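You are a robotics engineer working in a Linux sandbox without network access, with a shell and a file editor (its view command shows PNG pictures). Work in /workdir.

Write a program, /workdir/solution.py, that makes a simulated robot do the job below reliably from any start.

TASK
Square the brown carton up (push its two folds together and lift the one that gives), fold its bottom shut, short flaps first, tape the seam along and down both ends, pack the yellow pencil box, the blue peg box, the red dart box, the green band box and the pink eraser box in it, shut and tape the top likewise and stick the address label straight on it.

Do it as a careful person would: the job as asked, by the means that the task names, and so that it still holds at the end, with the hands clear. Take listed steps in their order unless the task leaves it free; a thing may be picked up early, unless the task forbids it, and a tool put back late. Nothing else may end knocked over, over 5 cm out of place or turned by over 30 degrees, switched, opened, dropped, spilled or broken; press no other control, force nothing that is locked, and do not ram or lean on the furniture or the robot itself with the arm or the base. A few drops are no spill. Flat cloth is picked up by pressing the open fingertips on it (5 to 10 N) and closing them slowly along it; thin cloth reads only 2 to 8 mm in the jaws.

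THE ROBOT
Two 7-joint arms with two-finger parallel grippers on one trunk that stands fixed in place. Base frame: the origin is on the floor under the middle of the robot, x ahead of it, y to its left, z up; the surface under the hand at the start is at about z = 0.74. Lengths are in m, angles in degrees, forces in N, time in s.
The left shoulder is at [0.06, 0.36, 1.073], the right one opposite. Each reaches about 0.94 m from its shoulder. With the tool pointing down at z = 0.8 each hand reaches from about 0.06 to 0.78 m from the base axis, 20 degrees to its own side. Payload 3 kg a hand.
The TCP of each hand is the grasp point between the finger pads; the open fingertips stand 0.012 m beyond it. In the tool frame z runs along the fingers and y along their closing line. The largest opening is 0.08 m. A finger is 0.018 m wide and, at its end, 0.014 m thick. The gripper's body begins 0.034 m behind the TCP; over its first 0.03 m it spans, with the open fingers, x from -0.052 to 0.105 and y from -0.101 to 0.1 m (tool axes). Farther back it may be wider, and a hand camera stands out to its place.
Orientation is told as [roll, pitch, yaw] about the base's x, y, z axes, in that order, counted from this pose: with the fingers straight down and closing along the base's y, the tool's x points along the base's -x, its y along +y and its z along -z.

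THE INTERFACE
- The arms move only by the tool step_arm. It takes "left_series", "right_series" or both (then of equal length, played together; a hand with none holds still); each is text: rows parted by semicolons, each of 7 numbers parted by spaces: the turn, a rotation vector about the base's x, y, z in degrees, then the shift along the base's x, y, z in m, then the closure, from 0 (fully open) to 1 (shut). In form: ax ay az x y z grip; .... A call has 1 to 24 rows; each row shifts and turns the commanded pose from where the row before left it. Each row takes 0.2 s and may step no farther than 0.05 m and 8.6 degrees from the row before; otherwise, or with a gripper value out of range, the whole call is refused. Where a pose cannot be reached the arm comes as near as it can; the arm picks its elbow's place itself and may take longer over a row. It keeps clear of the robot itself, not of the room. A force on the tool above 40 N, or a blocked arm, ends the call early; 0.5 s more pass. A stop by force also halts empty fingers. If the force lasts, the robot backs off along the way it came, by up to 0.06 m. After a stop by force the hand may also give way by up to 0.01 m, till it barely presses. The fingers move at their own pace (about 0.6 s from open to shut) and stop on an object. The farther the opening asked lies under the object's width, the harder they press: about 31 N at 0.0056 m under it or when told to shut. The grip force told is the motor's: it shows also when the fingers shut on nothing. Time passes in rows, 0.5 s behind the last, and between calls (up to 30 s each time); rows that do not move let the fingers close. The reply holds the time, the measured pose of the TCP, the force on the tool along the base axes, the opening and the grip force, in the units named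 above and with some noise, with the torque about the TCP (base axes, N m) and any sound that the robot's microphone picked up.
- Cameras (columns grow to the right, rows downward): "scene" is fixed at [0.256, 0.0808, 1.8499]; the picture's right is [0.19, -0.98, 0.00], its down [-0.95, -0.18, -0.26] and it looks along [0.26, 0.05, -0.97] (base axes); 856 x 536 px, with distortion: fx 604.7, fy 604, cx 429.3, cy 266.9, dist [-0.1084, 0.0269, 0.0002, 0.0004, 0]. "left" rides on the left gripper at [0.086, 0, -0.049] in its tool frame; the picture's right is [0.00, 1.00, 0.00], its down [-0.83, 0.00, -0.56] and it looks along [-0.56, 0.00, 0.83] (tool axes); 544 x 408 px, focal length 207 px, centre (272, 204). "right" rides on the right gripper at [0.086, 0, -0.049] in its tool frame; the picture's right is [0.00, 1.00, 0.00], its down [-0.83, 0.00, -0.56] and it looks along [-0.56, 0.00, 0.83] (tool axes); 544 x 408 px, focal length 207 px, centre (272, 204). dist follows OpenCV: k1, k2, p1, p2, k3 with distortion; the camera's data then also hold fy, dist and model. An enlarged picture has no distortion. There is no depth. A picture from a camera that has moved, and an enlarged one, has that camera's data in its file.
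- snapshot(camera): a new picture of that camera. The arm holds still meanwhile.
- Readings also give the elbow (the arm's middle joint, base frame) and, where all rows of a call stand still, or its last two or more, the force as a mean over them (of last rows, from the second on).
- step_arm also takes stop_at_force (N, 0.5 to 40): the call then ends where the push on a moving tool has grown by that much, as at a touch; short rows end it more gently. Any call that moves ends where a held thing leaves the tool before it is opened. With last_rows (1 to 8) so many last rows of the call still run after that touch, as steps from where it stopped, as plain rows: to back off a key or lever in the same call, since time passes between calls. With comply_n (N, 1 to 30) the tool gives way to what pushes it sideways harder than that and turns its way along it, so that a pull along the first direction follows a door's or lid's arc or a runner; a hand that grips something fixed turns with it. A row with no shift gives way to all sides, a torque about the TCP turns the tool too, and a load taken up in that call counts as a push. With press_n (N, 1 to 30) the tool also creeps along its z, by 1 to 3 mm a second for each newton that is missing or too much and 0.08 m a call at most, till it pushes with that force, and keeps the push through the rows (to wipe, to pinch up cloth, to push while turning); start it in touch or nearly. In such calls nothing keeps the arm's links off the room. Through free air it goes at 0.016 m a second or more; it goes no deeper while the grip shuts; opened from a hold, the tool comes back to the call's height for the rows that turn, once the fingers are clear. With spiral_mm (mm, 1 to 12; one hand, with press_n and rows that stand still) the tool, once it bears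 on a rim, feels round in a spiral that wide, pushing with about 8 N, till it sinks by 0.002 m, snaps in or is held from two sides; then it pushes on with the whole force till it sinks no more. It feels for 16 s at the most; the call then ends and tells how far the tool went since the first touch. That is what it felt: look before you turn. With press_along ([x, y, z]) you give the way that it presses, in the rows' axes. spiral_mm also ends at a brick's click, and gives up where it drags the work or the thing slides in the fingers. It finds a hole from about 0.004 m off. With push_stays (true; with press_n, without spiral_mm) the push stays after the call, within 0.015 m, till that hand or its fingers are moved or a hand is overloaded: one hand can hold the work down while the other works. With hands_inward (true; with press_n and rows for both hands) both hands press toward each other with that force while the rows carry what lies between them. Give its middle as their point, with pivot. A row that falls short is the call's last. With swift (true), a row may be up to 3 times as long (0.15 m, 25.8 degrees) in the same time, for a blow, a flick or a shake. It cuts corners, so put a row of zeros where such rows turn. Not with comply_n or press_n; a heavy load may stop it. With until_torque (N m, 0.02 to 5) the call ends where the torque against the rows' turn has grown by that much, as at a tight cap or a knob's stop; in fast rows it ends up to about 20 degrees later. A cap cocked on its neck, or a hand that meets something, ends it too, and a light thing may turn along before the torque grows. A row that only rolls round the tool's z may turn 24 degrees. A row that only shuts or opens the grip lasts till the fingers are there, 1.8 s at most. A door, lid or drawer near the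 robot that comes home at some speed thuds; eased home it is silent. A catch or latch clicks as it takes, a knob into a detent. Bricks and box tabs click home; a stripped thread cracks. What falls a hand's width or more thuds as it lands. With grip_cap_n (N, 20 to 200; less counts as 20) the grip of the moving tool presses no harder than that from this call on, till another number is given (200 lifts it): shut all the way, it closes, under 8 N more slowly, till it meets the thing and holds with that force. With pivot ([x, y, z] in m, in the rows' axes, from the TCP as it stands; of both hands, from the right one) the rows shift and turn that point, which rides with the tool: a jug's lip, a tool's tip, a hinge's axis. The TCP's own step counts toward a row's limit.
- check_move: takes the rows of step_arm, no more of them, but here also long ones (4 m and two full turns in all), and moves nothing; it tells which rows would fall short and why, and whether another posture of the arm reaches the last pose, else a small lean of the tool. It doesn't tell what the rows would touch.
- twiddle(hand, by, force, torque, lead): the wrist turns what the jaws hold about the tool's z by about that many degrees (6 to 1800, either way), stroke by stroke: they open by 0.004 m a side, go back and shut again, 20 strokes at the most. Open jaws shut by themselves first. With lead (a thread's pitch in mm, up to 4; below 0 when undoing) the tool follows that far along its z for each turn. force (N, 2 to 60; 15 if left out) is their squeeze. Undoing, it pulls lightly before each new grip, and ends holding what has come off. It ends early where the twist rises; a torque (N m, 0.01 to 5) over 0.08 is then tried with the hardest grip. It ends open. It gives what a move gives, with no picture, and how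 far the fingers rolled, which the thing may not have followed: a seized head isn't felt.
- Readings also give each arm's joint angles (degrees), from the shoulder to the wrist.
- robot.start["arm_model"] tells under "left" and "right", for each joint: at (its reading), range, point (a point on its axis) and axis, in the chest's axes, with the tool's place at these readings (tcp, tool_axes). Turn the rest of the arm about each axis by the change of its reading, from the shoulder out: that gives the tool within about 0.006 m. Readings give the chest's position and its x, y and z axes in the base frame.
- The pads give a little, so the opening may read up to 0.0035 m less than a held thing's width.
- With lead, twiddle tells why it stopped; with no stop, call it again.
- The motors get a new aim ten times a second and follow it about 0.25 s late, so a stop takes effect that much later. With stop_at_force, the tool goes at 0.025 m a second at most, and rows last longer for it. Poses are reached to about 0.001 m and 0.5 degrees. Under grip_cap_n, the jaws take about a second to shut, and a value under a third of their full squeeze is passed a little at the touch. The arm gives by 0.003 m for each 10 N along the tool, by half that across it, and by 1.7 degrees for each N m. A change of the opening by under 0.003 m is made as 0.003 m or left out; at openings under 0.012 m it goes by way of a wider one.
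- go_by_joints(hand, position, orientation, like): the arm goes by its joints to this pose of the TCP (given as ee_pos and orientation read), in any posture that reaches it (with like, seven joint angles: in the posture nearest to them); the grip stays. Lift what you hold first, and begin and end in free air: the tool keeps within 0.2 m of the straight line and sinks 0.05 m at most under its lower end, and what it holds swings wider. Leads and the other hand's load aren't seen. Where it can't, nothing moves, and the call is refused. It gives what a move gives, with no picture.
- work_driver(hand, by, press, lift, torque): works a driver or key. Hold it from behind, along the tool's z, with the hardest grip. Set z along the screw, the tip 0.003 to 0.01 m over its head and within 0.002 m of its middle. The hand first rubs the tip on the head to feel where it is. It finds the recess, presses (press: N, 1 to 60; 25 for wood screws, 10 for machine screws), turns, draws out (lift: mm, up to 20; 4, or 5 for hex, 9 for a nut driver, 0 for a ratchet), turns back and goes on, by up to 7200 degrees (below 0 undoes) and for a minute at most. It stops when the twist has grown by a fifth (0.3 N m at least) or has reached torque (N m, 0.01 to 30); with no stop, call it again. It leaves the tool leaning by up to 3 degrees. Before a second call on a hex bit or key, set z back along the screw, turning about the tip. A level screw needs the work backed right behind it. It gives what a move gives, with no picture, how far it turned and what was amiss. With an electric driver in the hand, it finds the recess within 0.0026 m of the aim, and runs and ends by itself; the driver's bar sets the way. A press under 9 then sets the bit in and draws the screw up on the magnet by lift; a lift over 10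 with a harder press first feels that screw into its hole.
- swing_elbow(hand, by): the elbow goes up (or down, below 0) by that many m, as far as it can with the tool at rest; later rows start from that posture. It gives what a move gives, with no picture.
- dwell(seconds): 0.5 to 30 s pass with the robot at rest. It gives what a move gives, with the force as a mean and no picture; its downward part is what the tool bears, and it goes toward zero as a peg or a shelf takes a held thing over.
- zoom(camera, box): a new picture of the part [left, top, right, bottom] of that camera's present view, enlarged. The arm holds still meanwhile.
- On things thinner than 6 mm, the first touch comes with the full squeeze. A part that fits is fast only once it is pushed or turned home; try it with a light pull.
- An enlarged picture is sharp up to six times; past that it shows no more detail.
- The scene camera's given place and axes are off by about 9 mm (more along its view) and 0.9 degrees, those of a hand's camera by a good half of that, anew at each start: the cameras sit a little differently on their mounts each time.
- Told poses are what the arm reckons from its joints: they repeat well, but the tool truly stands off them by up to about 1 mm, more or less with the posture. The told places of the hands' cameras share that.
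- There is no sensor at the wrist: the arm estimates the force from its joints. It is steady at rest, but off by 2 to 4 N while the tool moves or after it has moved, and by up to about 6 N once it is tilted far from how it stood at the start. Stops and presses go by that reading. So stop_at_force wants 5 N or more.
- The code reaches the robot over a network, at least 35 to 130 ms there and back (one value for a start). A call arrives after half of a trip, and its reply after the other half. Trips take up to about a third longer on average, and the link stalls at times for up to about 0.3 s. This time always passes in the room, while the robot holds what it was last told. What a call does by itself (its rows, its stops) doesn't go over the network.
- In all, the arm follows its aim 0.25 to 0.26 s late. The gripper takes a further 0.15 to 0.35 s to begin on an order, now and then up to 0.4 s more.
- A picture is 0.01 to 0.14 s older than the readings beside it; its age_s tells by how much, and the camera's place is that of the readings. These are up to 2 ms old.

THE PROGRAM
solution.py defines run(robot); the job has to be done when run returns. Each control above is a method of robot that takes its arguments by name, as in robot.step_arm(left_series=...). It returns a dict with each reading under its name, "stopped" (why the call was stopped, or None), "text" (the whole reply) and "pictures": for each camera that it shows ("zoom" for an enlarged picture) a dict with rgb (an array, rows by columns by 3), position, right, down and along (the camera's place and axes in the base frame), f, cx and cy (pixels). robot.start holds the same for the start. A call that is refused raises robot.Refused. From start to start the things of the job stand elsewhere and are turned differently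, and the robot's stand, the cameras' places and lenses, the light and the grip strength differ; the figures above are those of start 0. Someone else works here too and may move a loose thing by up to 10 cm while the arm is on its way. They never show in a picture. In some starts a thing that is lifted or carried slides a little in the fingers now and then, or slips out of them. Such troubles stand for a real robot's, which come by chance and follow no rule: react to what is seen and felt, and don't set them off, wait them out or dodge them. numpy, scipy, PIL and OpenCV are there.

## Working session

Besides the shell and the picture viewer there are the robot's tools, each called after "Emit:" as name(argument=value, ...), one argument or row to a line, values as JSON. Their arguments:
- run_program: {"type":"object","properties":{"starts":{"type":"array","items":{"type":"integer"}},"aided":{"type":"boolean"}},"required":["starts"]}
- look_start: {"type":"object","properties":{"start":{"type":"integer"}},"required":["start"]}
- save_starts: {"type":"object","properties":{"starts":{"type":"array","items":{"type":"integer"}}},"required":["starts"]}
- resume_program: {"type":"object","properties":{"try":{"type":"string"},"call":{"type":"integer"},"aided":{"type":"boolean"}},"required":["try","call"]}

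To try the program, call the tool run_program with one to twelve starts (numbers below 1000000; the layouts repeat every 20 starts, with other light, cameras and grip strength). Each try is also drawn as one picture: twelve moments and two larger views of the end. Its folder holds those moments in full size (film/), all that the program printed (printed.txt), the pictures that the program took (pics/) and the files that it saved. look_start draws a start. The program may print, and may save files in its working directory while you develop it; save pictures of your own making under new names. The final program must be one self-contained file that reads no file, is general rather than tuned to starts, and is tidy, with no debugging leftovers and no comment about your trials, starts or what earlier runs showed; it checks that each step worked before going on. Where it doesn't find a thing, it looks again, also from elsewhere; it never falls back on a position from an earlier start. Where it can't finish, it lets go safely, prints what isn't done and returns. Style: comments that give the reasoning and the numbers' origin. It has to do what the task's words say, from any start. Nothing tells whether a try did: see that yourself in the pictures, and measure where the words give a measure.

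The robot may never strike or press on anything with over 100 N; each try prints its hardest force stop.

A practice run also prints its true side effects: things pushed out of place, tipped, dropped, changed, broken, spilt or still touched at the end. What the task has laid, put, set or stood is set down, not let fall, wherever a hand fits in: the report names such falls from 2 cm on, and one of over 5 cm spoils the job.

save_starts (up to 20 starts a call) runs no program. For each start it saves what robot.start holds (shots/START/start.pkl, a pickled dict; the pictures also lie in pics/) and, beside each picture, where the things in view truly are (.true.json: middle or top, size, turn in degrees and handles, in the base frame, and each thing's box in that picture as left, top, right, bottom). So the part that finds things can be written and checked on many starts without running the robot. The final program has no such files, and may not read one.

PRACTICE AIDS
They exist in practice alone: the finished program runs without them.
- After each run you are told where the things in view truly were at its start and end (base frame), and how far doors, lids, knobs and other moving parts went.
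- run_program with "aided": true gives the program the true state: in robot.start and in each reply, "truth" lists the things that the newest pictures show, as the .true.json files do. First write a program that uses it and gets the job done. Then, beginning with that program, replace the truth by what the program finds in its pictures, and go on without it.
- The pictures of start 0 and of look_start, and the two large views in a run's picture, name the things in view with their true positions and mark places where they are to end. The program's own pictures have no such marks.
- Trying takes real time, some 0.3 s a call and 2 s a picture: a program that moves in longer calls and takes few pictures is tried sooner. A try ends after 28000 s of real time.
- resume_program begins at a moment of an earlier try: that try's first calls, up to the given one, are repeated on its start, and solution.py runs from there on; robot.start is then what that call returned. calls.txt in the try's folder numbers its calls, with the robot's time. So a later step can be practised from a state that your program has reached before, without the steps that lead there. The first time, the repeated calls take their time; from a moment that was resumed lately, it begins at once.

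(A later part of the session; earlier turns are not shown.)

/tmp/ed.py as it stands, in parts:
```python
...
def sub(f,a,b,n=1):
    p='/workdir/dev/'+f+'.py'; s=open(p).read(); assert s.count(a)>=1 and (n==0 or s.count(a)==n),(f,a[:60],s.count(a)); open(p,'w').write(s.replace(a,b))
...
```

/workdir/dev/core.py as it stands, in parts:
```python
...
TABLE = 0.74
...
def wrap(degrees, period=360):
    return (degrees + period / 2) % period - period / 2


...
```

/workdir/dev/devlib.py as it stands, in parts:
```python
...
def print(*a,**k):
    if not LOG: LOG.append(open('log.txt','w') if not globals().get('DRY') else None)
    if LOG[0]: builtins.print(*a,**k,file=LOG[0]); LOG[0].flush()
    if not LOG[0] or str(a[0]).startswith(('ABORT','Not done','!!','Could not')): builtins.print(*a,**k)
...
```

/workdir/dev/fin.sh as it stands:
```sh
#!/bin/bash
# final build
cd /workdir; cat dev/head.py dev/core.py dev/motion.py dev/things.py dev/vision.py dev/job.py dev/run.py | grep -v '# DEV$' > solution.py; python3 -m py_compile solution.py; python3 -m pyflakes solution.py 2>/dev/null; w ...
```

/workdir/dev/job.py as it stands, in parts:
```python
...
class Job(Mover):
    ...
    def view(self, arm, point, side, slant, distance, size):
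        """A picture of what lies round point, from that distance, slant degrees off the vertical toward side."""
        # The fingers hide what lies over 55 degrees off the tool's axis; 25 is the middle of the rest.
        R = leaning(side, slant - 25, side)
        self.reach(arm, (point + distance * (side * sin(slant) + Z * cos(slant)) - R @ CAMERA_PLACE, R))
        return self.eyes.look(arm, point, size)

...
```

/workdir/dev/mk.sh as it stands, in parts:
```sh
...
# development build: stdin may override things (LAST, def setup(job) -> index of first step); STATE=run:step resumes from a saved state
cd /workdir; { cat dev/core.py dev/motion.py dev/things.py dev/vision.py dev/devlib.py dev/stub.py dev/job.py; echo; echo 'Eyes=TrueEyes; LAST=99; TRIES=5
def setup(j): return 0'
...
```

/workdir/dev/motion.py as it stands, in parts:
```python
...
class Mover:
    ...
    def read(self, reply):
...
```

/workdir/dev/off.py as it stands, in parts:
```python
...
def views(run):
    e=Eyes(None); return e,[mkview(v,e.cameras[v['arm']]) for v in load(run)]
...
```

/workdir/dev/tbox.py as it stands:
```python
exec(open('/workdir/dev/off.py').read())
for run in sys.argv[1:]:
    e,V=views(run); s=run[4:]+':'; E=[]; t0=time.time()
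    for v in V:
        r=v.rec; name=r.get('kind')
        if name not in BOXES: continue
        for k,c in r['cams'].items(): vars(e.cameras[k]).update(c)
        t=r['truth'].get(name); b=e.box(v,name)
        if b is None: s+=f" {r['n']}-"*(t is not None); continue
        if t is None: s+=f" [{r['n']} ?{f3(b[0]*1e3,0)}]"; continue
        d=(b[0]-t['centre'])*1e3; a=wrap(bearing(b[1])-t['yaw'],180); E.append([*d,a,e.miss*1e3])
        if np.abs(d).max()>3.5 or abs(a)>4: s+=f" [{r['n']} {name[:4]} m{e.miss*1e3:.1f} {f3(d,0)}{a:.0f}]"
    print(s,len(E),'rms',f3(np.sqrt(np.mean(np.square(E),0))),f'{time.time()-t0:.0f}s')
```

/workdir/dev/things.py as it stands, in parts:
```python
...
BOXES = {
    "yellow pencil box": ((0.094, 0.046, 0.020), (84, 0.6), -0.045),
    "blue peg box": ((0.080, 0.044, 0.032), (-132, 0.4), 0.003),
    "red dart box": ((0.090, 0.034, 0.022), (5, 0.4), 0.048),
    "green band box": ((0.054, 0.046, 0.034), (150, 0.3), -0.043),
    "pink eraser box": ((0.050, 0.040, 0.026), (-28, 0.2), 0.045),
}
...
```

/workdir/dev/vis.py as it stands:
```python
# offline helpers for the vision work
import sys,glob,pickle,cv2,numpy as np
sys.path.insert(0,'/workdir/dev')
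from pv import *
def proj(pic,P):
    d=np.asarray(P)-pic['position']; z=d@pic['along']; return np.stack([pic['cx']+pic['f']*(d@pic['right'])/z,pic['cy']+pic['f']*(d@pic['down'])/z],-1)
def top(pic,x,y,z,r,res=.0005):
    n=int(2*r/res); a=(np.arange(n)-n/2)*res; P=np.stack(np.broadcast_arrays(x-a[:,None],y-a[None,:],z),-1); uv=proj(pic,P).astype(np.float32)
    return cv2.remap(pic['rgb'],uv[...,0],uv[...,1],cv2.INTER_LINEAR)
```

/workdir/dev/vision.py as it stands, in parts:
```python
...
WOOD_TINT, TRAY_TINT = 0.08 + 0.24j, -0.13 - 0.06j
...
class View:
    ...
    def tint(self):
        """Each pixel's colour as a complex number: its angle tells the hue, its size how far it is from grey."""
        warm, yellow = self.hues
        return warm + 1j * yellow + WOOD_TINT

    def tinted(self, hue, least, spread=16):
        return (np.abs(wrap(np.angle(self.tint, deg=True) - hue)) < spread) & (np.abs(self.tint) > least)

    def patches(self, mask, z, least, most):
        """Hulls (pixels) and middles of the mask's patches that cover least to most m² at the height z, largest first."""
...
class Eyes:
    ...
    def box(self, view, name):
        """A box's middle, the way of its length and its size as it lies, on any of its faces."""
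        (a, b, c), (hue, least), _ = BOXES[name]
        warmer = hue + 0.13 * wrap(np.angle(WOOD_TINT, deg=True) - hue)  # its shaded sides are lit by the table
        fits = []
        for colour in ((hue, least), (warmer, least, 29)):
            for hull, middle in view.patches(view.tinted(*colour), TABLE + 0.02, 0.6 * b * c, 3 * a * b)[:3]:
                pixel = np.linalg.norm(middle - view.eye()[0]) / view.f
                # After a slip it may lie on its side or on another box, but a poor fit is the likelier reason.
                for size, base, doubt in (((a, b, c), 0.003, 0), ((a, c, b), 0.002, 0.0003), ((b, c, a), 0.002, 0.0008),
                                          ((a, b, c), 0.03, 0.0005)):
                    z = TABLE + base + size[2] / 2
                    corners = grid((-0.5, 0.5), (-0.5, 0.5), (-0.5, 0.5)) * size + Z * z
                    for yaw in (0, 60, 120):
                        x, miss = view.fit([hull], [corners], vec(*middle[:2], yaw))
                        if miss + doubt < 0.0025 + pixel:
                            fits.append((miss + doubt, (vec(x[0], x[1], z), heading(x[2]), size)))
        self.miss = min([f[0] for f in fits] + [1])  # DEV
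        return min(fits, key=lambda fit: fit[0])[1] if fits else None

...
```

```bash
cd /workdir; sed -n 400,810p dev/job.py
```

```text
            push = [(hub + facing * along + Z * up - R @ TIP, R, SHUT)
                    for along, up in ((0.04, 0.1), (0.035, 0.012), (-0.055, 0.055), (-0.045, 0.13))]
            self.reach(arm, push)
            self.jaws(arm, 0)
            self.line(arm, push[1:], step=0.008)
            self.show("tipped", arm)  # DEV
            self.seen["tape gun"] = grip - facing * 0.05
        raise Failed("the tape gun does not lie down")

    def take_gun(self):
        arm = self.right
        self.gun_in_hand = GUN_IN_HAND
        for _ in range(4):
            grip, ahead, out = self.find_gun()
            aside = np.cross(out, ahead)
            lying = (grip - ahead * GUN_GRIP[0] - aside * GUN_GRIP[1], tool_axes(-out, -ahead))
            pose = self.holding(*lying)
            self.reach(arm, [raised(pose, out * 0.08)] + self.tipped(*lying))
            self.line(arm, [(*arm.pose, closure(0.056)), raised(pose, out * 0.04)], step=0.02)
            handle = grip + out * GUN_HANDLE / 2 + np.outer(np.linspace(-0.08, 0.01, 20), ahead)
            if self.eyes.share(self.eyes.look(arm), handle, GUN_TINT) < 0.85:  # it has been moved meanwhile
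                print("!! gun moved")  # DEV
                self.shift(arm, Z * 0.06)
                continue
            shift = next((d for d in np.arange(0, 0.04, 0.005) if self.off_feeder(raised(pose, aside * d)) > 0.006), 0.04)
            if not shift or out[2] < 1:
                break
            # The hand's body would land on the label feeder: draw the gun aside by the top of its handle.
            print("   gun shift", shift)  # DEV
            self.line(arm, raised(pose, 0.02), step=0.01)
            self.jaws(arm, 0)
            self.shift(arm, aside * shift, step=0.01)
            self.jaws(arm, 0.056)
            self.shift(arm, Z * 0.06)
            self.seen["tape gun"] = grip + aside * shift
        else:
            raise Failed("the hand finds no room at the tape gun")
        self.line(arm, pose, step=0.008)
        self.jaws(arm, 0)
        self.show(f"gun {arm.squeeze}", arm)  # DEV
        self.handle_at_grasp = self.eyes.handle(self.eyes.look(arm))
        if abs(arm.width - GUN_HANDLE) > 0.004 or self.handle_at_grasp is None:
            raise Failed("the fingers have missed the tape gun's handle")
        self.gun_home, self.strength = self.gun_home or lying, arm.squeeze
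        arm.carry("tape gun", [(*(GUN_IN_HAND[0] + GUN_IN_HAND[1] @ vec(-a, b, 0)), r) for a, b, r in GUN_BALLS])
        self.line(arm, self.tipped(*lying)[1:], step=0.015, turn=4)

    def sight_gun(self):
        """See how the gun has moved in the fingers since they shut on it; tell whether it can be used so."""
        handle = self.eyes.handle(self.eyes.look(self.right))
        if handle is None:
            return False
        moved = np.nan_to_num(handle - self.handle_at_grasp)
        print("   in hand", f3(moved * (1e3, 1e3, 1)))  # DEV
        along, across, turn = moved * (np.abs(moved) > (0.005, 0.002, 1.3))  # less is the picture's own error
        roller, axes = GUN_IN_HAND
        self.gun_in_hand = (axes @ vec(along, 0, across) + rot(Y, turn) @ roller, rot(Y, turn) @ axes)
        return math.hypot(along, across) < 0.015 and abs(turn) < 8

    def put_back(self, arm):
        """Lay the gun or a box back where it lay when it was lifted."""
        is_gun = arm.thing == "tape gun"
        way = self.tipped(*self.gun_home)[::-1] if is_gun else [raised(self.box_home, 0.12), self.box_home]
        self.reach(arm, way + [raised(way[-1], 0.09)])
        self.line(arm, way[1:], step=0.015, turn=4)
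        self.show("laid", arm)  # DEV
        self.seen[arm.thing], self.gun_home = arm.pose[0], None
        arm.carry()
        self.jaws(arm, arm.width + 0.034)
        self.shift(arm, Z * 0.09)

    def tape(self):
        """Roll one strip up the far end, along the seam and down the near end, and cut it there."""
        left, right = self.left, self.right
        if self.gun_home:  # it has slipped: if it leans on something now, it is first laid back in its place
            self.park(left)
            if self.find_gun()[2][2] < 1:
                self.take_gun()
                self.put_back(right)
        self.hold_shut()
        ajar = self.carton.folded([2, 3], 45)
        self.keep(ajar.folded([0, 1, 2, 3], 90), ajar)
        carton = self.see_carton(right, unit(ajar.n - 0.6 * ajar.s), 45)
        self.keep(carton, carton.but(flaps=ajar.flaps))
        if carton.flaps[0].min() < 80 or self.eyes.gapes(self.carton_view, carton):
            raise Failed("a flap has slipped past the finger that holds it down")
        top, s, n = carton.top, carton.s, carton.n
        longer = 0.0  # by so much the gun is felt to stand farther out of the fingers than it is seen to

        def gun(slope, along, up):
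            """The roller's axis along and up from the top's middle; slope 90 is upright, 0 level, handle to the robot."""
            tail = s * cos(slope) + Z * sin(slope)
            return self.holding(top + s * along + Z * up - n * 0.001 + tail * longer, tool_axes(-n, tail))

        def roll(*states, step=0.008):
            """Tell whether tape was heard to come off the roll, as it does every 0.025 m."""
            self.sounds.clear()
            self.line(right, [gun(*state) for state in states], step=step, turn=5)
            self.wait()
            heard = list(self.sounds); self.show(f3(np.array(states[-1]) * (1, 1e3, 1e3)) + f' M {right.moment @ n:.2f}', right); self.sounds = heard  # DEV
            return "rip" in self.sounds

        # The legs end just above half the wall's height, where those of the two strips would meet.
        leg = -0.039
        self.take_gun()
        self.reach(right, [gun(96, -0.126, 0.1), gun(96, -0.126, leg), gun(100, -0.1035, 0.013), gun(100, 0, 0.013)])
        if not self.sight_gun():
            raise Failed("the tape gun has shifted in the fingers")
        for wanted in (5.5, 7):
            roll((96, -0.126, leg), step=0.03)
            free_force, free_moment = right.force, right.moment
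            # The tape takes hold from about 4 N on. Over the gun's length the moment tells that more
            # surely than the force does; gun, wrist and carton give by 0.002 m for each newton, or
            # by more where that moment pries weak jaws apart.
            for along in np.arange(-0.109, -0.096, 0.003):
                if roll((96, along, leg), step=0.004) or (right.moment - free_moment) @ n > -GUN_GRIP[0] * wanted:
                    break
            if roll((96, along + 0.002, leg), (96, along + 0.002, -0.004)):
                break
            roll((96, -0.126, -0.004))
        else:
            raise Failed("the tape does not take hold on the far end")
        # Round each edge without bearing on it, or the roller would hang there.
        roll((96, -0.114, 0.004), (99, -0.11, 0.015), (100, -0.1035, 0.018), (100, -0.088, 0.018), (100, -0.088, 0.013))
        for _ in range(4):  # upright, the gun gives by only 0.0003 m for each newton
            push = ((right.force - free_force) @ Z + (right.measured[0] - right.pose[0]) @ Z / 0.0003) / 2
            if 5 < push < 11:
                break
            longer += np.clip(0.0003 * (push - 8), -0.002, 0.003)
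            roll((100, -0.088, 0.013))
        if not roll((100, 0, 0.013)):
            raise Failed("the gun lays no tape on the seam")
        # Half a strip keeps the flaps down, so the left hand can change to the taped half.
        R = tool_axes(0.31 * s + 0.42 * n - 0.85 * Z, -s - n)
        hold = (top - s * 0.07 - n * 0.025 - Z * 0.005 - lowest_tip(R), R)
        ahead = right.follow(right.joints, [right.pose, gun(55, 0.06, 0.012), gun(22, 0.112, leg), gun(50, 0.116, leg)])
        self.line(left, [raised(left.pose, Z * 0.03 + s * 0.02), (*raised(left.pose, Z * 0.06 + s * 0.02 - n * 0.08), SHUT)])
        self.reach(left, [raised(hold, Z * 0.06 - n * 0.13), raised(hold, 0.035), hold], ahead[6::3])
        roll((72, 0.03, 0.013), (55, 0.06, 0.012))
        self.line(left, raised(hold, 0.035))
        self.line(left, hold, step=0.01)
        self.sight_gun()
        roll((40, 0.08, 0.012), (25, 0.1, 0.013))
        roll((22, 0.111, 0.011), (22, 0.118, 0.003), (22, 0.118, -0.012))
        roll((22, 0.112, -0.014), step=0.004)
        end = leg + 0.003  # the gun sags a little when it is held level
        roll((22, 0.112, end))
        # Tipped forward by 46 degrees or more, the gun meets the wall with its blade first.
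        roll((22, 0.118, end), (48, 0.117, end))
        for slope, along in ((48, 0.115), (50, 0.114), (52, 0.113), (54, 0.112), (56, 0.111)):
            if "snap" in self.sounds:
                break
            roll((slope, along, end))
        roll((50, 0.14, end), (60, 0.14, 0.07), step=0.02)
        self.line(left, [raised(hold, 0.04), raised(hold, Z * 0.07 - n * 0.14)])
        self.line(right, raised(gun(80, 0.1, 0.1), n * 0.1))
        self.put_back(right)
        self.check_tape()

    def check_tape(self):
        """The flaps must stay down, and the strip must show all along the seam and on both ends."""
        arm = self.left
        carton = self.see_carton(arm)
        top, s, n = carton.top, carton.s, carton.n
        seam = top + np.outer(np.linspace(-0.092, 0.092, 12), s)
        covered = self.eyes.taped(self.carton_view, seam, n)
        for end, name, turns in ((s, "near", (-45, -60, -27)), (-s, "far", (50, 60, 40))):
            leg = top + end * (LONG / 2 + CARD) - np.outer((0.012, 0.02, 0.028), Z)
            for turn in turns:
                with suppress(NoWay):
                    view = self.view(arm, top + end * 0.09, rot(Z, turn) @ end, 45, 0.2, 0.3)
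                    covered |= self.eyes.taped(view, seam, n)  # where it glares from one side, it shows from another
                    if self.eyes.taped(view, leg, n).all():
                        break
            else:
                raise Failed(f"no tape shows on the {name} end")
        if carton.flaps[0].min() < 80 or not covered.all():
            raise Failed("the tape does not cover the whole seam")

    # -------- turning over and packing

    def lay_down(self):
        """Both hands tip the carton onto its far wall, which brings its open end toward the robot."""
        carton = self.carton
        if carton.stance == LYING:
            return
        s, n = carton.s, carton.n
        goal = Carton(self.work_x + 0.04, WORK_Y - 0.01, 0, 0, LYING, carton.flaps[::-1])
        moves = tumble((carton.centre, carton.axes, carton.corners()),
                       (goal.centre, goal.axes * vec(-1, 1, -1)), 0.02, 13)

        def grasp(arm, push):
            # Fingertips hold on a wall only when they point at it nearly level.
            R = rot(n, 32) @ tool_axes(-arm.sign * n * cos(8) - Z * sin(8), Z)
            # So high up and so near the end that rises, the hand's body passes over the gun and the boxes.
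            side = carton.centre + s * 0.055 + Z * 0.018 + arm.sign * n * (SHORT / 2 + CARD - push)
            return side - R @ TIP_EDGE, R, 0.3

        for arm in self.arms:
            self.reach(arm, [raised(grasp(arm, -0.04), 0.1)] + [move(grasp(arm, 0)) for move in moves[::4]]
                       + [raised(moves[-1](grasp(arm, -0.04)), 0.1)])
        self.keep(goal, carton)
        self.rows({arm: grasp(arm, -0.025) for arm in self.arms})
        self.rows({arm: grasp(arm, 0.007) for arm in self.arms}, step=0.008)
        self.show("press")  # DEV
        self.rows({arm: [move(grasp(arm, 0.007)) for move in moves[1:]] for arm in self.arms}, step=0.02)
        self.show("turned")  # DEV
        self.rows({arm: moves[-1](grasp(arm, -0.025)) for arm in self.arms}, step=0.01)
        self.rows({arm: raised(moves[-1](grasp(arm, -0.04)), 0.1) for arm in self.arms})
        self.park(self.right)
        if self.see_carton(self.left).stance != LYING:
            raise Failed("the carton has not tipped over")
        # Farther out, the hand that folds the top's far flap would come near the leaflet.
        self.work_x = float(np.clip(self.leaflet - 0.22, 0.44, self.work_x))

    def reach_box(self, middle, along, size):
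        """Go over a box for the plainest grasp that keeps off wall and carton: (pose, width, twist, shift, lean).

        Beside them the hand must be twisted against the box, or take it near its end; at full
        stretch it must lean.
        """
        options = []
        for quarter in range(4):
            way, width = rot(Z, 90 * quarter) @ along, size[1 - quarter % 2]
            for twist, shift, lean in grid((0, 12, -12, 24, -24, 36, -36), (0, 0.02, -0.02), (0, 20)):
                if width / cos(twist) + 0.018 * abs(sin(twist) / cos(twist)) < 0.068 and abs(shift) < size[0] / 3.5:
                    camera = rot(Z, twist) @ way
                    R = leaning(-camera if camera[0] > 0 else camera, lean, camera)
                    # The fingertips stay over the tray's rim, or they would drag the tray as they shut.
                    z = max(middle[2] + size[2] / 2 - 0.006, TRAY_RIM + 0.0015 - lowest_tip(R)[2])
                    cost = abs(twist) / 30 + abs(shift) * 15 + lean / 40 + 0.3 * (quarter % 2) + 0.1 * camera @ (X - Y)
                    options.append((cost, (vec(*middle[:2], z) + way * shift, R), width, twist, shift, lean))
        for _, pose, *rest in sorted(options, key=lambda option: option[0]):
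            hand, radii = pose[0] + LINK_BALLS[-1][:, :3] @ pose[1].T, LINK_BALLS[-1][:, 3]
            off_carton = np.linalg.norm(np.clip(hand, *self.blocks["carton"]) - hand, axis=1)
            way = [raised(pose, 0.08), pose, raised(pose, 0.2)]
            if (np.minimum(self.wall - hand[:, 1], off_carton) - radii).min() > 0.006 and \
                    self.choose(self.left, way)[1].max(initial=0) > 0.2:
                with suppress(NoWay):
                    self.reach(self.left, way)
                    return pose, *rest
        if middle[1] - self.carton.y < 0.2:  # a box that has slipped may lie close by the carton
            self.see_carton(self.left)
            self.stand_up(WORK_Y - 0.11)
        raise Failed("the box lies where the hand cannot take it")

    def take_box(self, name):
        """Grip a box; tell by how much the grip is off its middle, and how far the hand leans."""
        arm = self.left
        self.line(arm, (*arm.pose, OPEN))
        found = self.search(arm, name, lambda view: self.eyes.box(view, name), 0.25, 0.22, 70)
        for _ in range(3):  # a last look from just above it tells whether it has been moved meanwhile
            middle, along, size = found
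            pose, width, twist, shift, lean = self.reach_box(middle, along, size)
            print("  ", twist, shift, lean)  # DEV
            self.line(arm, (*raised(pose, 0.04), closure(width + 0.026 + abs(twist) / 2000)))
            found = self.eyes.box(self.eyes.look(arm), name)
            if found is None:
                raise Failed(f"the {name} has been moved")
            if np.linalg.norm(found[0] - middle) < 0.008 and abs(wrap(bearing(found[1]) - bearing(along), 180)) < 12:
                break
            self.shift(arm, Z * 0.05)
        else:
            raise Failed(f"the pictures of the {name} do not agree")
        self.line(arm, pose, step=0.01)
        self.jaws(arm, 0)
        self.show(name, arm)  # DEV
        if arm.width < width - 0.006:
            raise Failed(f"the fingers have missed the {name}")
        arm.carry(name, [(x - shift, 0, 0.01, 0.028) for x in (-0.03, 0, 0.03)])
        self.box_home = pose
        self.shift(arm, Z * 0.2, step=0.03)
        return shift, lean

    def pack(self, name):
        if not self.eyes.inside(self.carton_view, self.carton, name):
            self.put_in(name)
        self.stand_up()

    def put_in(self, name):
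        """The hand is wider than the carton, so each box is let go as deep in it as the fingers go."""
        arm, carton = self.left, self.carton
        shift, lean = self.take_box(name)
        R = rot(Z, bearing(-carton.n) - bearing(arm.pose[1][:, 0])) @ arm.pose[1]
        drop = (carton.centre + carton.s * BOXES[name][2] - carton.n * shift + Z * (0.086 + 0.0012 * lean), R)
        self.reach(arm, [raised(drop, 0.09), drop])
        self.eyes.look(arm)  # DEV
        self.line(arm, drop, step=0.015)
        arm.carry()
        self.jaws(arm, arm.width + 0.008)
        self.show("let go", arm)  # DEV
        self.shift(arm, Z * 0.08)
        self.seen[name], carton = carton.centre, self.see_carton(arm)
        if not self.eyes.inside(self.carton_view, carton, name):
            raise Failed(f"the {name} is not in the carton")

    # -------- the label

    def take_label(self):
        """Pinch the label's free end, and peel it up off its feeder."""
        arm = self.right
        self.park(self.left)
        self.line(arm, (*arm.pose, closure(0.04)))
        middle, ahead = self.search(arm, "address label", self.eyes.label, 0.25, 0.22)
        # The fingers slant down by 40 degrees or more, else the hand would meet the table. Close to the
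        # shoulder they must slant more, and come from the side.
        for pitch, side in ((40, 15), (46, 25), (52, 35)):
            R = tool_axes(ahead * cos(pitch) - Z * sin(pitch), np.cross(Z, ahead)) @ rot(Y, side)
            pinch = (middle - ahead * (LABEL_LENGTH / 2 - 0.014) + Z * 0.001 - R @ TIP, R)
            peeled = raised(pinch, Z * 0.14 + ahead * 0.028)
            way = [raised(pinch, -R @ Z * 0.04), pinch, peeled]
            if self.choose(arm, way)[1].max(initial=0) > 0.45:
                break
        print("  ", pitch, side)  # DEV
        self.reach(arm, way)
        self.line(arm, pinch, step=0.012)
        self.jaws(arm, 0)
        self.show("label", arm)  # DEV
        self.line(arm, peeled, step=0.01)
        self.eyes.look(arm)  # DEV
        arm.carry("address label", [(0, 0, z, 0.04) for z in (0.04, 0.08)])
        self.label_axes = rot(Z, -bearing(ahead)) @ R

    def label(self):
        """Lay the label along the seam from its far end on; the left hand pins that end, then dabs it down."""
        left, right, carton = self.left, self.right, self.carton
        if not right.thing:
            self.take_label()
        s, n, R = carton.s, carton.n, rot(Z, carton.yaw) @ self.label_axes
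        place = carton.top + n * 0.026  # on the right flap, where the leaflet shows it
        far = place - s * LABEL_LENGTH / 2
        arc = [(far + 0.098 * (s * cos(a) + Z * sin(a)) - R @ TIP, R) for a in (50, 42, 34, 26, 18, 12, 8.5)]
        away = [raised(arc[-1], Z * 0.005 + s * 0.024), raised(arc[-1], Z * 0.03 + s * 0.04 + n * 0.04),
                raised(arc[-1], Z * 0.12 + n * 0.16)]
        self.reach(right, [raised(arc[0], 0.05)] + arc + away)
        right.carry()
        self.line(right, arc, step=0.012)
        Q = leaning(-s, 28, -s - n)

        def dab(along, across, up):
            return place + s * along + n * across + Z * up - lowest_tip(Q), Q, SHUT

        self.jaws(left, 0)
        self.reach(left, [dab(-0.048, -0.02, 0.06), dab(-0.048, -0.02, 0)])
        self.line(left, dab(-0.048, -0.02, 0.01))
        self.line(left, dab(-0.048, -0.02, -0.003), step=0.005)
        self.show("pinned")  # DEV
        self.line(right, (*raised(right.pose, 0.005), closure(0.012)))
        self.wait()
        self.line(right, away[0], step=0.003)
        self.line(right, away[1:])
        self.line(left, dab(-0.048, -0.02, 0.012), step=0.01)
        for along in (-0.015, 0.015, 0.044):
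            self.line(left, [dab(along, 0, 0.016), dab(along, 0, -0.003), dab(along, 0, -0.003), dab(along, 0, 0.014)], step=0.008)
        self.shift(left, Z * 0.08)
        carton = self.see_carton(left)
        slant = self.eyes.label_slant(self.carton_view, carton)
        print("   label slant", slant)  # DEV
        if slant is None or abs(slant) > 8:
            raise Failed("the label does not lie straight on the carton")

    # -------- the whole

    def let_go(self):
        """Draw the hands back from whatever they touch, and lay down the gun or a box.

        The left one comes last: if tape still joins the gun to the carton, it holds the carton meanwhile.
        """
        for arm in (self.right, self.left):
            with suppress(Failed):
                if not arm.thing:
                    self.jaws(arm, arm.width + 0.016)
                if arm.thing or arm.pose[0][2] < 1:
                    self.shift(arm, Z * 0.1 - arm.pose[1] @ Z * 0.03, step=0.02)
                if arm.thing not in (None, "address label"):
                    self.put_back(arm)
        for arm in self.arms:
            with suppress(Failed):
                self.park(arm)

    def carry_out(self, name, step, tries=7):
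        """After a mishap the hands draw back, the carton is looked at anew, and the step begins again."""
        for attempt in range(tries):
            try:
                if attempt and self.carton:
                    self.see_carton(self.left)
                step()
                return True
            except (Failed, self.robot.Refused) as failure:
                print(f"Could not {name}: {failure}")
                self.show(); self.q(); self.look(A(.48, 0, .85), .9)  # DEV
                self.let_go()
        return False

    def steps(self):
        return [("look round", self.survey),
                ("square the carton", self.square),
                ("stand it bottom up", self.stand_up),
                ("fold the bottom shut", self.fold_shut),
                ("tape the bottom", self.tape),
                ("lay the carton down", self.lay_down),
                ("stand it top up", self.stand_up),
                *[("pack the " + name, lambda name=name: self.pack(name)) for name in BOXES],
                ("fold the top shut", self.fold_shut),
                ("tape the top", self.tape),
                ("stick the label on", self.label),
                ("take the hands clear", lambda: [self.park(arm) for arm in self.arms])]
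```

```bash
cd /workdir; cat > /tmp/e1.py <<'E'
exec(open('/workdir/dev/ed.py').read())
sub('dev/vision.py','''        fits = []
        for colour in ((hue, least), (warmer, least, 29)):
            for hull, middle in view.patches(view.tinted(*colour), TABLE + 0.02, 0.6 * b * c, 3 * a * b)[:3]:
                pixel''','''        pure, fits = view.tinted(hue, least), []
        for mask in (pure, view.tinted(warmer, least, 29)):
            for hull, middle in view.patches(mask, TABLE + 0.02, 0.6 * b * c, 3 * a * b)[:3]:
                if pure[cv2.fillConvexPoly(np.zeros(pure.shape, np.uint8), hull.astype(np.int32), 1) > 0].mean() < 0.3:
                    continue  # the wider range of hues also takes in other things
                pixel''')
E
cat dev/ed.py; python3 /tmp/e1.py; python3 dev/tbox.py 092_start102 084_start10{0,1,2}
```

```text
import re
def sub(f,a,b,n=1):
    p='/workdir/dev/'+f+'.py'; s=open(p).read(); assert s.count(a)>=1 and (n==0 or s.count(a)==n),(f,a[:60],s.count(a)); open(p,'w').write(s.replace(a,b))
def between(f,a,b,new):
    p='/workdir/dev/'+f+'.py'; s=open(p).read(); assert s.count(a)==1,(a,s.count(a)); i=s.index(a); j=s.index(b,i+1) if b else len(s); open(p,'w').write(s[:i]+new+s[j:])
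start102: 49- 51- 52- [53 pink m3.9 (179,-333,-4)-60] [54 pink m3.5 (129,-307,23)-63] [55 pink m2.5 (1,-0,2)5] 57- 58- [59 pink m3.3 (139,-305,23)-70] [60 pink m3.6 (132,-304,23)-61] 63- 64- 65- [66 pink m2.7 (-0,0,2)-5] [67 pink m2.5 (5,-2,-4)-2] 70- 72- 73- [74 pink m4.0 (180,-333,-4)18] [75 pink m3.1 (-7,1,-4)2] [76 pink m2.5 (1,-0,2)5] 78- 79- [80 pink m3.3 (138,-304,23)-70] [81 pink m3.6 (132,-305,23)-60] 84- 85- [90 pink m1.4 (-2,-3,7)1] [93 pink m1.4 (-2,-3,7)1] 26 rms (77.0,162.6,10.5,31.2,2.6) 14s
start100: 7- 29- 12 rms (2.5,1.0,1.0,0.7,0.9) 3s
start101: [8 pink m4.5 (2,1,-1)-9] 38- [39 red  m1.4 (-4,-1,4)-0] 14 rms (1.2,0.7,1.4,2.5,1.8) 3s
start102: [7 pink m2.2 (-21,94,5)12] [8 pink m4.3 (0,-1,-1)-9] 28- 34- 51- 52- 53- [54 pink m3.5 (139,-306,23)-68] 55- 57- 58- 59- [60 pink m3.5 (139,-306,23)-69] 61- 63- 64- 65- [66 pink m3.5 (139,-305,23)-69] 67- 17 rms (58.7,130.4,9.8,29.1,2.0) 6sTraceback (most recent call last):
  File "/tmp/e1.py", line 2, in <module>
    sub('dev/vision.py','''        fits = []
    ~~~^^^^^^^^^^^^^^^^^^^^^^^^^^^^^^^^^^^^^
            for colour in ((hue, least), (warmer, least, 29)):
            ^^^^^^^^^^^^^^^^^^^^^^^^^^^^^^^^^^^^^^^^^^^^^^^^^^
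    ...<5 lines>...
                        continue  # the wider range of hues also takes in other things
                        ^^^^^^^^^^^^^^^^^^^^^^^^^^^^^^^^^^^^^^^^^^^^^^^^^^^^^^^^^^^^^^
                    pixel''')
                    ^^^^^^^^^
  File "<string>", line 3, in sub
FileNotFoundError: [Errno 2] No such file or directory: '/workdir/dev/dev/vision.py.py'
```

```bash
cd /workdir; sed -i "s#sub('dev/vision.py'#sub('vision'#" /tmp/e1.py; python3 /tmp/e1.py; python3 dev/tbox.py 092_start102 084_start10{0,1,2}
```

```text
start102: 49- 50- 51- 52- 53- 54- 55- 56- 57- 58- 59- 60- 61- 62- 63- 64- 65- 66- 67- 68- 70- 71- 72- 73- 74- 75- 76- 77- 78- 79- 80- 81- [82 pink m3.4 (-1,3,7)2] 84- 85- [90 pink m1.4 (-2,-3,7)1] [93 pink m1.4 (-2,-3,7)1] 7 rms (1.2,2.5,4.8,1.1,2.0) 4s
start100: 7- 29- 12 rms (2.5,1.0,1.0,0.7,0.9) 4s
start101: [8 pink m4.5 (2,1,-1)-9] 38- [39 red  m1.4 (-4,-1,4)-0] 14 rms (1.2,0.7,1.4,2.5,1.8) 5s
start102: [8 pink m4.3 (0,-1,-1)-9] 28- 34- 51- 52- 53- 54- 55- 57- 58- 59- 60- 61- 63- 64- 65- 66- 67- 14 rms (0.7,0.8,1.0,2.7,1.6) 6s
```

```bash
cd /workdir; cat > /tmp/t1.py <<'E'
exec(open('/workdir/dev/off.py').read())
for run in sys.argv[1:]:
  e,V=views(run)
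  for v in V:
    r=v.rec; name=r.get('kind')
    if name!='pink eraser box': continue
    for k,c in r['cams'].items(): vars(e.cameras[k]).update(c)
    t=r['truth'].get(name)
    if t is None: continue
    (a,b,c),(hue,least),_=BOXES[name]; warmer=hue+0.13*wrap(np.angle(WOOD_TINT,deg=True)-hue)
    pure=v.tinted(hue,least)
    for hull,middle in v.patches(v.tinted(warmer,least,29),TABLE+.02,.6*b*c,3*a*b)[:3]:
        m=cv2.fillConvexPoly(np.zeros(pure.shape,np.uint8),hull.astype(np.int32),1)>0
        tt=v.tint[m]
        print(r['n'],'T' if np.linalg.norm((middle-t['centre'])[:2])<.03 else 'f',f'sh{pure[m].mean():.2f} hue',np.percentile(np.angle(tt,deg=True),(10,50,90)).round(),'d',np.percentile(abs(tt),(10,50,90)).round(2))
E
python3 /tmp/t1.py 092_start102 084_start101 | awk 'NR%2==0' | head -50
```

```text
50 T sh0.17 hue [-18.   7. 123.] d [0.05 0.16 0.38]
51 f sh0.00 hue [5. 6. 7.] d [0.8  0.82 0.85]
52 f sh0.04 hue [ -3.  11. 127.] d [0.02 0.18 0.57]
53 f sh0.00 hue [ 5.  6. 10.] d [0.75 0.79 0.83]
54 f sh0.00 hue [1. 3. 7.] d [0.43 0.5  0.62]
54 f sh0.00 hue [ 4.  7. 13.] d [0.56 0.66 0.79]
56 T sh0.19 hue [-18.  -7. 110.] d [0.04 0.33 0.54]
56 f sh0.00 hue [ 5.  7. 12.] d [0.61 0.71 0.74]
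57 f sh0.00 hue [5. 6. 8.] d [0.76 0.81 0.82]
58 f sh0.00 hue [ 2.  4. 11.] d [0.45 0.6  0.88]
59 f sh0.00 hue [  6.  15. 158.] d [0.02 0.16 0.61]
60 f sh0.00 hue [1. 2. 6.] d [0.42 0.48 0.56]
60 f sh0.00 hue [ 3.  6. 14.] d [0.45 0.58 0.81]
61 T sh0.22 hue [-19.   3. 112.] d [0.04 0.18 0.35]
62 T sh0.23 hue [-19.  -4. 124.] d [0.04 0.22 0.44]
64 f sh0.00 hue [3. 3. 4.] d [0.53 0.62 0.69]
65 f sh0.00 hue [6. 6. 8.] d [0.78 0.82 0.86]
66 f sh0.00 hue [ 2.  3. 11.] d [0.51 0.54 0.56]
67 T sh0.15 hue [-18.  15. 100.] d [0.04 0.13 0.39]
68 f sh0.00 hue [12. 13. 15.] d [0.37 0.44 0.48]
70 f sh0.00 hue [-163.   11.   84.] d [0.02 0.07 0.78]
71 f sh0.01 hue [  6.  13. 111.] d [0.03 0.3  0.78]
72 f sh0.00 hue [  9.  15. 103.] d [0.04 0.18 0.73]
73 f sh0.00 hue [ 3.  4. 10.] d [0.58 0.68 0.88]
74 f sh0.00 hue [ 6.  7. 14.] d [0.69 0.82 0.9 ]
75 T sh0.13 hue [-16.  -8.  52.] d [0.04 0.5  0.57]
76 T sh0.21 hue [-20.   0. 108.] d [0.03 0.18 0.44]
77 T sh0.19 hue [-19.  -8. 108.] d [0.03 0.33 0.54]
78 f sh0.00 hue [  5.  16. 155.] d [0.03 0.16 0.69]
79 f sh0.01 hue [  1.  10. 131.] d [0.02 0.19 0.53]
80 f sh0.00 hue [6. 6. 9.] d [0.78 0.82 0.84]
80 f sh0.00 hue [ 4.  6. 13.] d [0.58 0.75 0.9 ]
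81 f sh0.03 hue [-71.   8. 114.] d [0.02 0.26 0.52]
82 f sh0.00 hue [  6.  14. 154.] d [0.02 0.11 0.55]
82 f sh0.00 hue [ 6. 11. 18.] d [0.36 0.5  0.57]
83 T sh0.32 hue [-26.  36. 128.] d [0.04 0.12 0.47]
85 f sh0.00 hue [-164.   12.   74.] d [0.02 0.06 0.67]
90 T sh0.40 hue [-28. -10. 131.] d [0.03 0.17 0.46]
93 T sh0.41 hue [-28. -11. 125.] d [0.03 0.19 0.47]
7 f sh0.00 hue [ -2.  12. 111.] d [0.05 0.19 0.6 ]
8 f sh0.00 hue [ -5.   9. 123.] d [0.03 0.16 0.42]
48 T sh0.45 hue [-30. -21. 148.] d [0.04 0.12 0.52]
50 T sh0.55 hue [-31. -27. 133.] d [0.05 0.32 0.55]
```

```bash
cd /workdir; sed -i 's/1) > 0\].mean() < 0.3:/1) > 0].mean() < 0.06:/' dev/vision.py; python3 dev/tbox.py 092_start102 084_start10{0,1,2}; bash dev/fin.sh; grep -n 'DEV\|self.show\|audit' solution.py | head
```

```text
start102: 49- 51- 52- 53- [54 pink m3.8 (-4,0,-4)-18] [55 pink m2.5 (1,-0,2)5] 57- 58- 59- 60- 63- 64- 65- [66 pink m2.7 (-0,0,2)-5] [67 pink m2.5 (5,-2,-4)-2] 70- 72- 73- 74- [75 pink m3.1 (-7,1,-4)2] [76 pink m2.5 (1,-0,2)5] 78- 79- 80- 81- 84- 85- [90 pink m1.4 (-2,-3,7)1] [93 pink m1.4 (-2,-3,7)1] 20 rms (2.3,1.5,3.2,4.7,2.2) 5s
start100: 7- 29- 12 rms (2.5,1.0,1.0,0.7,0.9) 2s
start101: [8 pink m4.5 (2,1,-1)-9] 38- [39 red  m1.4 (-4,-1,4)-0] 14 rms (1.2,0.7,1.4,2.5,1.8) 3s
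start102: [8 pink m4.3 (0,-1,-1)-9] 28- 34- 51- 52- 53- 54- 55- 57- 58- 59- 60- 61- 63- 64- 65- 66- 67- 14 rms (0.7,0.8,1.0,2.7,1.6) 4s
1768 solution.py
```

Emit:
run_program(
  starts=[106,107,108],
)

```text
start 106: the program ran to its end; ended at 827 s after 431 calls; force stops 0; side effects: none; picture: runs/093_start106/film.png
truly, at the start (base frame, m): brown carton middle [0.529, -0.012, 0.742], turned -63.0 degrees; yellow pencil box middle [0.559, 0.437, 0.754], turned -2.0 degrees; brown carton inside top [0.493, -0.029, 0.813], turned -63.0 degrees; blue peg box middle [0.553, 0.352, 0.76], turned -2.0 degrees; red dart box middle [0.553, 0.267, 0.755], turned -2.0 degrees; green band box middle [0.666, 0.399, 0.761], turned -2.0 degrees; pink eraser box middle [0.663, 0.299, 0.757], turned -2.0 degrees; address label middle [0.553, -0.513, 0.815], turned -75.0 degrees; brown carton back wall middle [0.592, -0.136, 0.751], turned to 178.0 degrees (shut 90.0, open 0.0); brown carton back bottom flap middle [0.52, -0.173, 0.751], turned to 0.0 degrees (shut 90.0, open 0.0); brown carton back top flap middle [0.665, -0.099, 0.751], turned to 0.0 degrees (shut 90.0, open 0.0); brown carton front bottom flap middle [0.456, -0.048, 0.742], turned to 0.0 degrees (shut 90.0, open 0.0); red tape gun middle [0.558, -0.328, 0.769], turned 8.0 degrees; brown carton left wall middle [0.515, 0.015, 0.748], turned to 2.0 degrees (shut 90.0, open 0.0); brown carton left bottom flap middle [0.446, -0.02, 0.748], turned to 0.0 degrees (shut 90.0, open 0.0); brown carton front top flap middle [0.601, 0.025, 0.742], turned to 0.0 degrees (shut 90.0, open 0.0)
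truly, at the end (base frame, m): brown carton middle [0.515, 0.12, 0.787], turned -1.0 degrees; pink eraser box middle [0.465, 0.048, 0.793], turned -87.0 degrees; address label middle [0.516, 0.021, 0.835], turned -90.0 degrees; label feeder middle [0.579, -0.507, 0.777], turned -75.0 degrees; brown carton front top flap middle [0.515, 0.085, 0.833], turned to 90.1 degrees (shut 90.0, open 0.0); red tape gun middle [0.557, -0.318, 0.769], turned 8.0 degrees; brown carton left top flap middle [0.448, 0.05, 0.829], turned to 89.7 degrees (shut 90.0, open 0.0); grey stock tray middle [0.603, 0.351, 0.746], turned -2.0 degrees; brown carton right top flap middle [0.581, 0.048, 0.829], turned to 89.7 degrees (shut 90.0, open 0.0); brown carton back top flap middle [0.514, 0.012, 0.833], turned to 90.0 degrees (shut 90.0, open 0.0); brown carton left wall middle [0.413, 0.05, 0.787], turned to 89.6 degrees (shut 90.0, open 0.0); brown carton right wall middle [0.616, 0.047, 0.787], turned to 89.6 degrees (shut 90.0, open 0.0)
truly, parts that move: brown carton back wall turns from 90 (shut) to 0 (open) degrees: 178 at the start, 45 to 178 on the way, 90.4 at the end; brown carton back bottom flap turns from 90 (shut) to 0 (open) degrees: 0 at the start, -1.5 to 90.1 on the way, 90 at the end; brown carton back top flap turns from 90 (shut) to 0 (open) degrees: 0 at the start, -0.1 to 90.2 on the way, 90 at the end; brown carton front bottom flap turns from 90 (shut) to 0 (open) degrees: 0 at the start, -1.4 to 90.1 on the way, 90 at the end; brown carton left wall turns from 90 (shut) to 0 (open) degrees: 2 at the start, 2 to 135 on the way, 89.6 at the end; brown carton left bottom flap turns from 90 (shut) to 0 (open) degrees: 0 at the start, 0 to 108.4 on the way, 89.7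 at the end; brown carton front top flap turns from 90 (shut) to 0 (open) degrees: 0 at the start, -0.2 to 90.2 on the way, 90.1 at the end; brown carton left top flap turns from 90 (shut) to 0 (open) degrees: 0 at the start, 0 to 109 on the way, 89.7 at the end
Done: the carton is packed, taped and labelled.

start 107: the program ran to its end; ended at 338 s after 133 calls; force stops 0; side effects: none; picture: runs/093_start107/film.png
truly, at the start (base frame, m): brown carton middle [0.45, 0.091, 0.742], turned -80.0 degrees; yellow pencil box middle [0.485, 0.352, 0.754], turned 102.0 degrees; brown carton inside top [0.411, 0.084, 0.813], turned -80.0 degrees; blue peg box middle [0.569, 0.367, 0.76], turned 102.0 degrees; red dart box middle [0.652, 0.388, 0.755], turned 102.0 degrees; green band box middle [0.497, 0.466, 0.761], turned 102.0 degrees; pink eraser box middle [0.594, 0.487, 0.757], turned 102.0 degrees; address label middle [0.543, -0.426, 0.815], turned -89.0 degrees; carton leaflet middle [0.808, 0.023, 0.873], turned -90.0 degrees; brown carton back top flap middle [0.554, -0.034, 0.751], turned to 0.0 degrees (shut 90.0, open 0.0); brown carton back wall middle [0.474, -0.047, 0.751], turned to 178.0 degrees (shut 90.0, open 0.0); brown carton front top flap middle [0.531, 0.104, 0.742], turned to 0.0 degrees (shut 90.0, open 0.0); grey stock tray middle [0.559, 0.416, 0.746], turned 102.0 degrees; brown carton left top flap middle [0.522, 0.133, 0.748], turned to 0.0 degrees (shut 90.0, open 0.0); brown carton left wall middle [0.445, 0.121, 0.748], turned to 2.0 degrees (shut 90.0, open 0.0); brown carton back bottom flap middle [0.394, -0.061, 0.751], turned to 0.0 degrees (shut 90.0, open 0.0)
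truly, at the end (base frame, m): brown carton middle [0.467, 0.158, 0.82], turned -88.0 degrees; yellow pencil box middle [0.485, 0.352, 0.754], turned 102.0 degrees; brown carton inside top [0.429, 0.101, 0.865], turned -88.0 degrees; blue peg box middle [0.569, 0.367, 0.76], turned 102.0 degrees; red dart box middle [0.652, 0.388, 0.755], turned 102.0 degrees; green band box middle [0.497, 0.466, 0.761], turned 102.0 degrees; pink eraser box middle [0.594, 0.487, 0.757], turned 102.0 degrees; address label middle [0.543, -0.426, 0.815], turned -89.0 degrees; brown carton left wall middle [0.467, 0.149, 0.902], turned to 51.3 degrees (shut 90.0, open 0.0); brown carton left bottom flap middle [0.39, 0.147, 0.902], turned to 0.0 degrees (shut 90.0, open 0.0); brown carton left top flap middle [0.544, 0.152, 0.902], turned to 0.0 degrees (shut 90.0, open 0.0); brown carton front bottom flap middle [0.385, 0.156, 0.82], turned to 0.1 degrees (shut 90.0, open 0.0); brown carton front top flap middle [0.548, 0.161, 0.82], turned to 0.1 degrees (shut 90.0, open 0.0); label feeder middle [0.569, -0.426, 0.777], turned -89.0 degrees; red tape gun middle [0.474, -0.252, 0.769], turned 1.0 degrees; grey stock tray middle [0.559, 0.416, 0.746], turned 102.0 degrees
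truly, parts that move: brown carton back top flap turns from 90 (shut) to 0 (open) degrees: 0 at the start, 0 to 0 on the way, 0 at the end; brown carton back wall turns from 90 (shut) to 0 (open) degrees: 178 at the start, 45 to 178 on the way, 128.7 at the end; brown carton front top flap turns from 90 (shut) to 0 (open) degrees: 0 at the start, 0 to 0.1 on the way, 0.1 at the end; brown carton left top flap turns from 90 (shut) to 0 (open) degrees: 0 at the start, 0 to 0 on the way, 0 at the end; brown carton left wall turns from 90 (shut) to 0 (open) degrees: 2 at the start, 2 to 135 on the way, 51.3 at the end; brown carton back bottom flap turns from 90 (shut) to 0 (open) degrees: 0 at the start, 0 to 0.1 on the way, 0.1 at the end; brown carton left bottom flap turns from 90 (shut) to 0 (open) degrees: 0 at the start, 0 to 0 on the way, 0 at the end; brown carton front bottom flap turns from 90 (shut) to 0 (open) degrees: 0 at the start, 0 to 0.1 on the way, 0.1 at the end
Could not square the carton: the carton has sprung back
Could not square the carton: no flat carton is to be seen
Could not square the carton: no flat carton is to be seen
Could not square the carton: no flat carton is to be seen
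Could not square the carton: no flat carton is to be seen
Could not square the carton: no flat carton is to be seen
Could not square the carton: no flat carton is to be seen
Not done: square the carton; stand it bottom up; fold the bottom shut; tape the bottom; lay the carton down; stand it top up; pack the yellow pencil box; pack the blue peg box; pack the red dart box; pack the green band box; pack the pink eraser box; fold the top shut; tape the top; stick the label on; take the hands clear

start 108: the program ran to its end; ended at 919 s after 513 calls; force stops 0; side effects: kit pencils was dropped, not set down; picture: runs/093_start108/film.png
truly, at the start (base frame, m): brown carton middle [0.478, 0.02, 0.742], turned -90.0 degrees; yellow pencil box middle [0.41, 0.441, 0.754], turned 4.0 degrees; brown carton inside top [0.438, 0.02, 0.813], turned -90.0 degrees; blue peg box middle [0.413, 0.356, 0.76], turned 4.0 degrees; red dart box middle [0.423, 0.272, 0.755], turned 4.0 degrees; green band box middle [0.521, 0.415, 0.761], turned 4.0 degrees; pink eraser box middle [0.529, 0.315, 0.757], turned 4.0 degrees; address label middle [0.522, -0.485, 0.815], turned -90.0 degrees; brown carton back top flap middle [0.559, -0.12, 0.751], turned to 0.0 degrees (shut 90.0, open 0.0); brown carton back wall middle [0.478, -0.12, 0.751], turned to 178.0 degrees (shut 90.0, open 0.0); brown carton right top flap middle [0.555, -0.15, 0.744], turned to -0.0 degrees (shut 90.0, open 0.0); brown carton right wall middle [0.478, -0.15, 0.744], turned to 2.0 degrees (shut 90.0, open 0.0); brown carton back bottom flap middle [0.397, -0.12, 0.751], turned to 0.0 degrees (shut 90.0, open 0.0); brown carton right bottom flap middle [0.401, -0.15, 0.744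], turned to -0.0 degrees (shut 90.0, open 0.0); brown carton front top flap middle [0.559, 0.02, 0.742], turned to 0.0 degrees (shut 90.0, open 0.0); carton leaflet middle [0.788, -0.055, 0.873], turned -90.0 degrees
truly, at the end (base frame, m): brown carton middle [0.479, 0.121, 0.787], turned -3.0 degrees; pink eraser box middle [0.428, 0.05, 0.782], turned -94.0 degrees; address label middle [0.478, 0.026, 0.835], turned -93.0 degrees; label feeder middle [0.548, -0.485, 0.777], turned -90.0 degrees; grey stock tray middle [0.463, 0.36, 0.746], turned 4.0 degrees; brown carton front top flap middle [0.477, 0.086, 0.833], turned to 90.0 degrees (shut 90.0, open 0.0); red tape gun middle [0.504, -0.294, 0.769], turned 0.0 degrees; brown carton left top flap middle [0.409, 0.054, 0.829], turned to 89.7 degrees (shut 90.0, open 0.0); brown carton right top flap middle [0.541, 0.046, 0.829], turned to 89.7 degrees (shut 90.0, open 0.0); brown carton back top flap middle [0.473, 0.014, 0.833], turned to 90.0 degrees (shut 90.0, open 0.0); brown carton left wall middle [0.373, 0.056, 0.787], turned to 89.8 degrees (shut 90.0, open 0.0); brown carton right wall middle [0.577, 0.043, 0.787], turned to 89.8 degrees (shut 90.0, open 0.0)
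truly, parts that move: brown carton back top flap turns from 90 (shut) to 0 (open) degrees: 0 at the start, 0 to 90.1 on the way, 90 at the end; brown carton back wall turns from 90 (shut) to 0 (open) degrees: 178 at the start, 45 to 178 on the way, 90.2 at the end; brown carton right top flap turns from 90 (shut) to 0 (open) degrees: -0 at the start, -0 to 108.3 on the way, 89.7 at the end; brown carton right wall turns from 90 (shut) to 0 (open) degrees: 2 at the start, 2 to 135 on the way, 89.8 at the end; brown carton back bottom flap turns from 90 (shut) to 0 (open) degrees: 0 at the start, -1.5 to 90.1 on the way, 90 at the end; brown carton right bottom flap turns from 90 (shut) to 0 (open) degrees: -0 at the start, -0 to 106.4 on the way, 89.7 at the end; brown carton front top flap turns from 90 (shut) to 0 (open) degrees: 0 at the start, -0.1 to 90.1 on the way, 90 at the end; brown carton front bottom flap turns from 90 (shut) to 0 (open) degrees: 0 at the start, -3.4 to 90.1 on the way, 90 at the end
Could not tape the bottom: the tape gun has slipped out of the fingers
Could not tape the bottom: the tape gun has slipped out of the fingers
Could not pack the green band box: the green band box has slipped out of the fingers
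Done: the carton is packed, taped and labelled.
```

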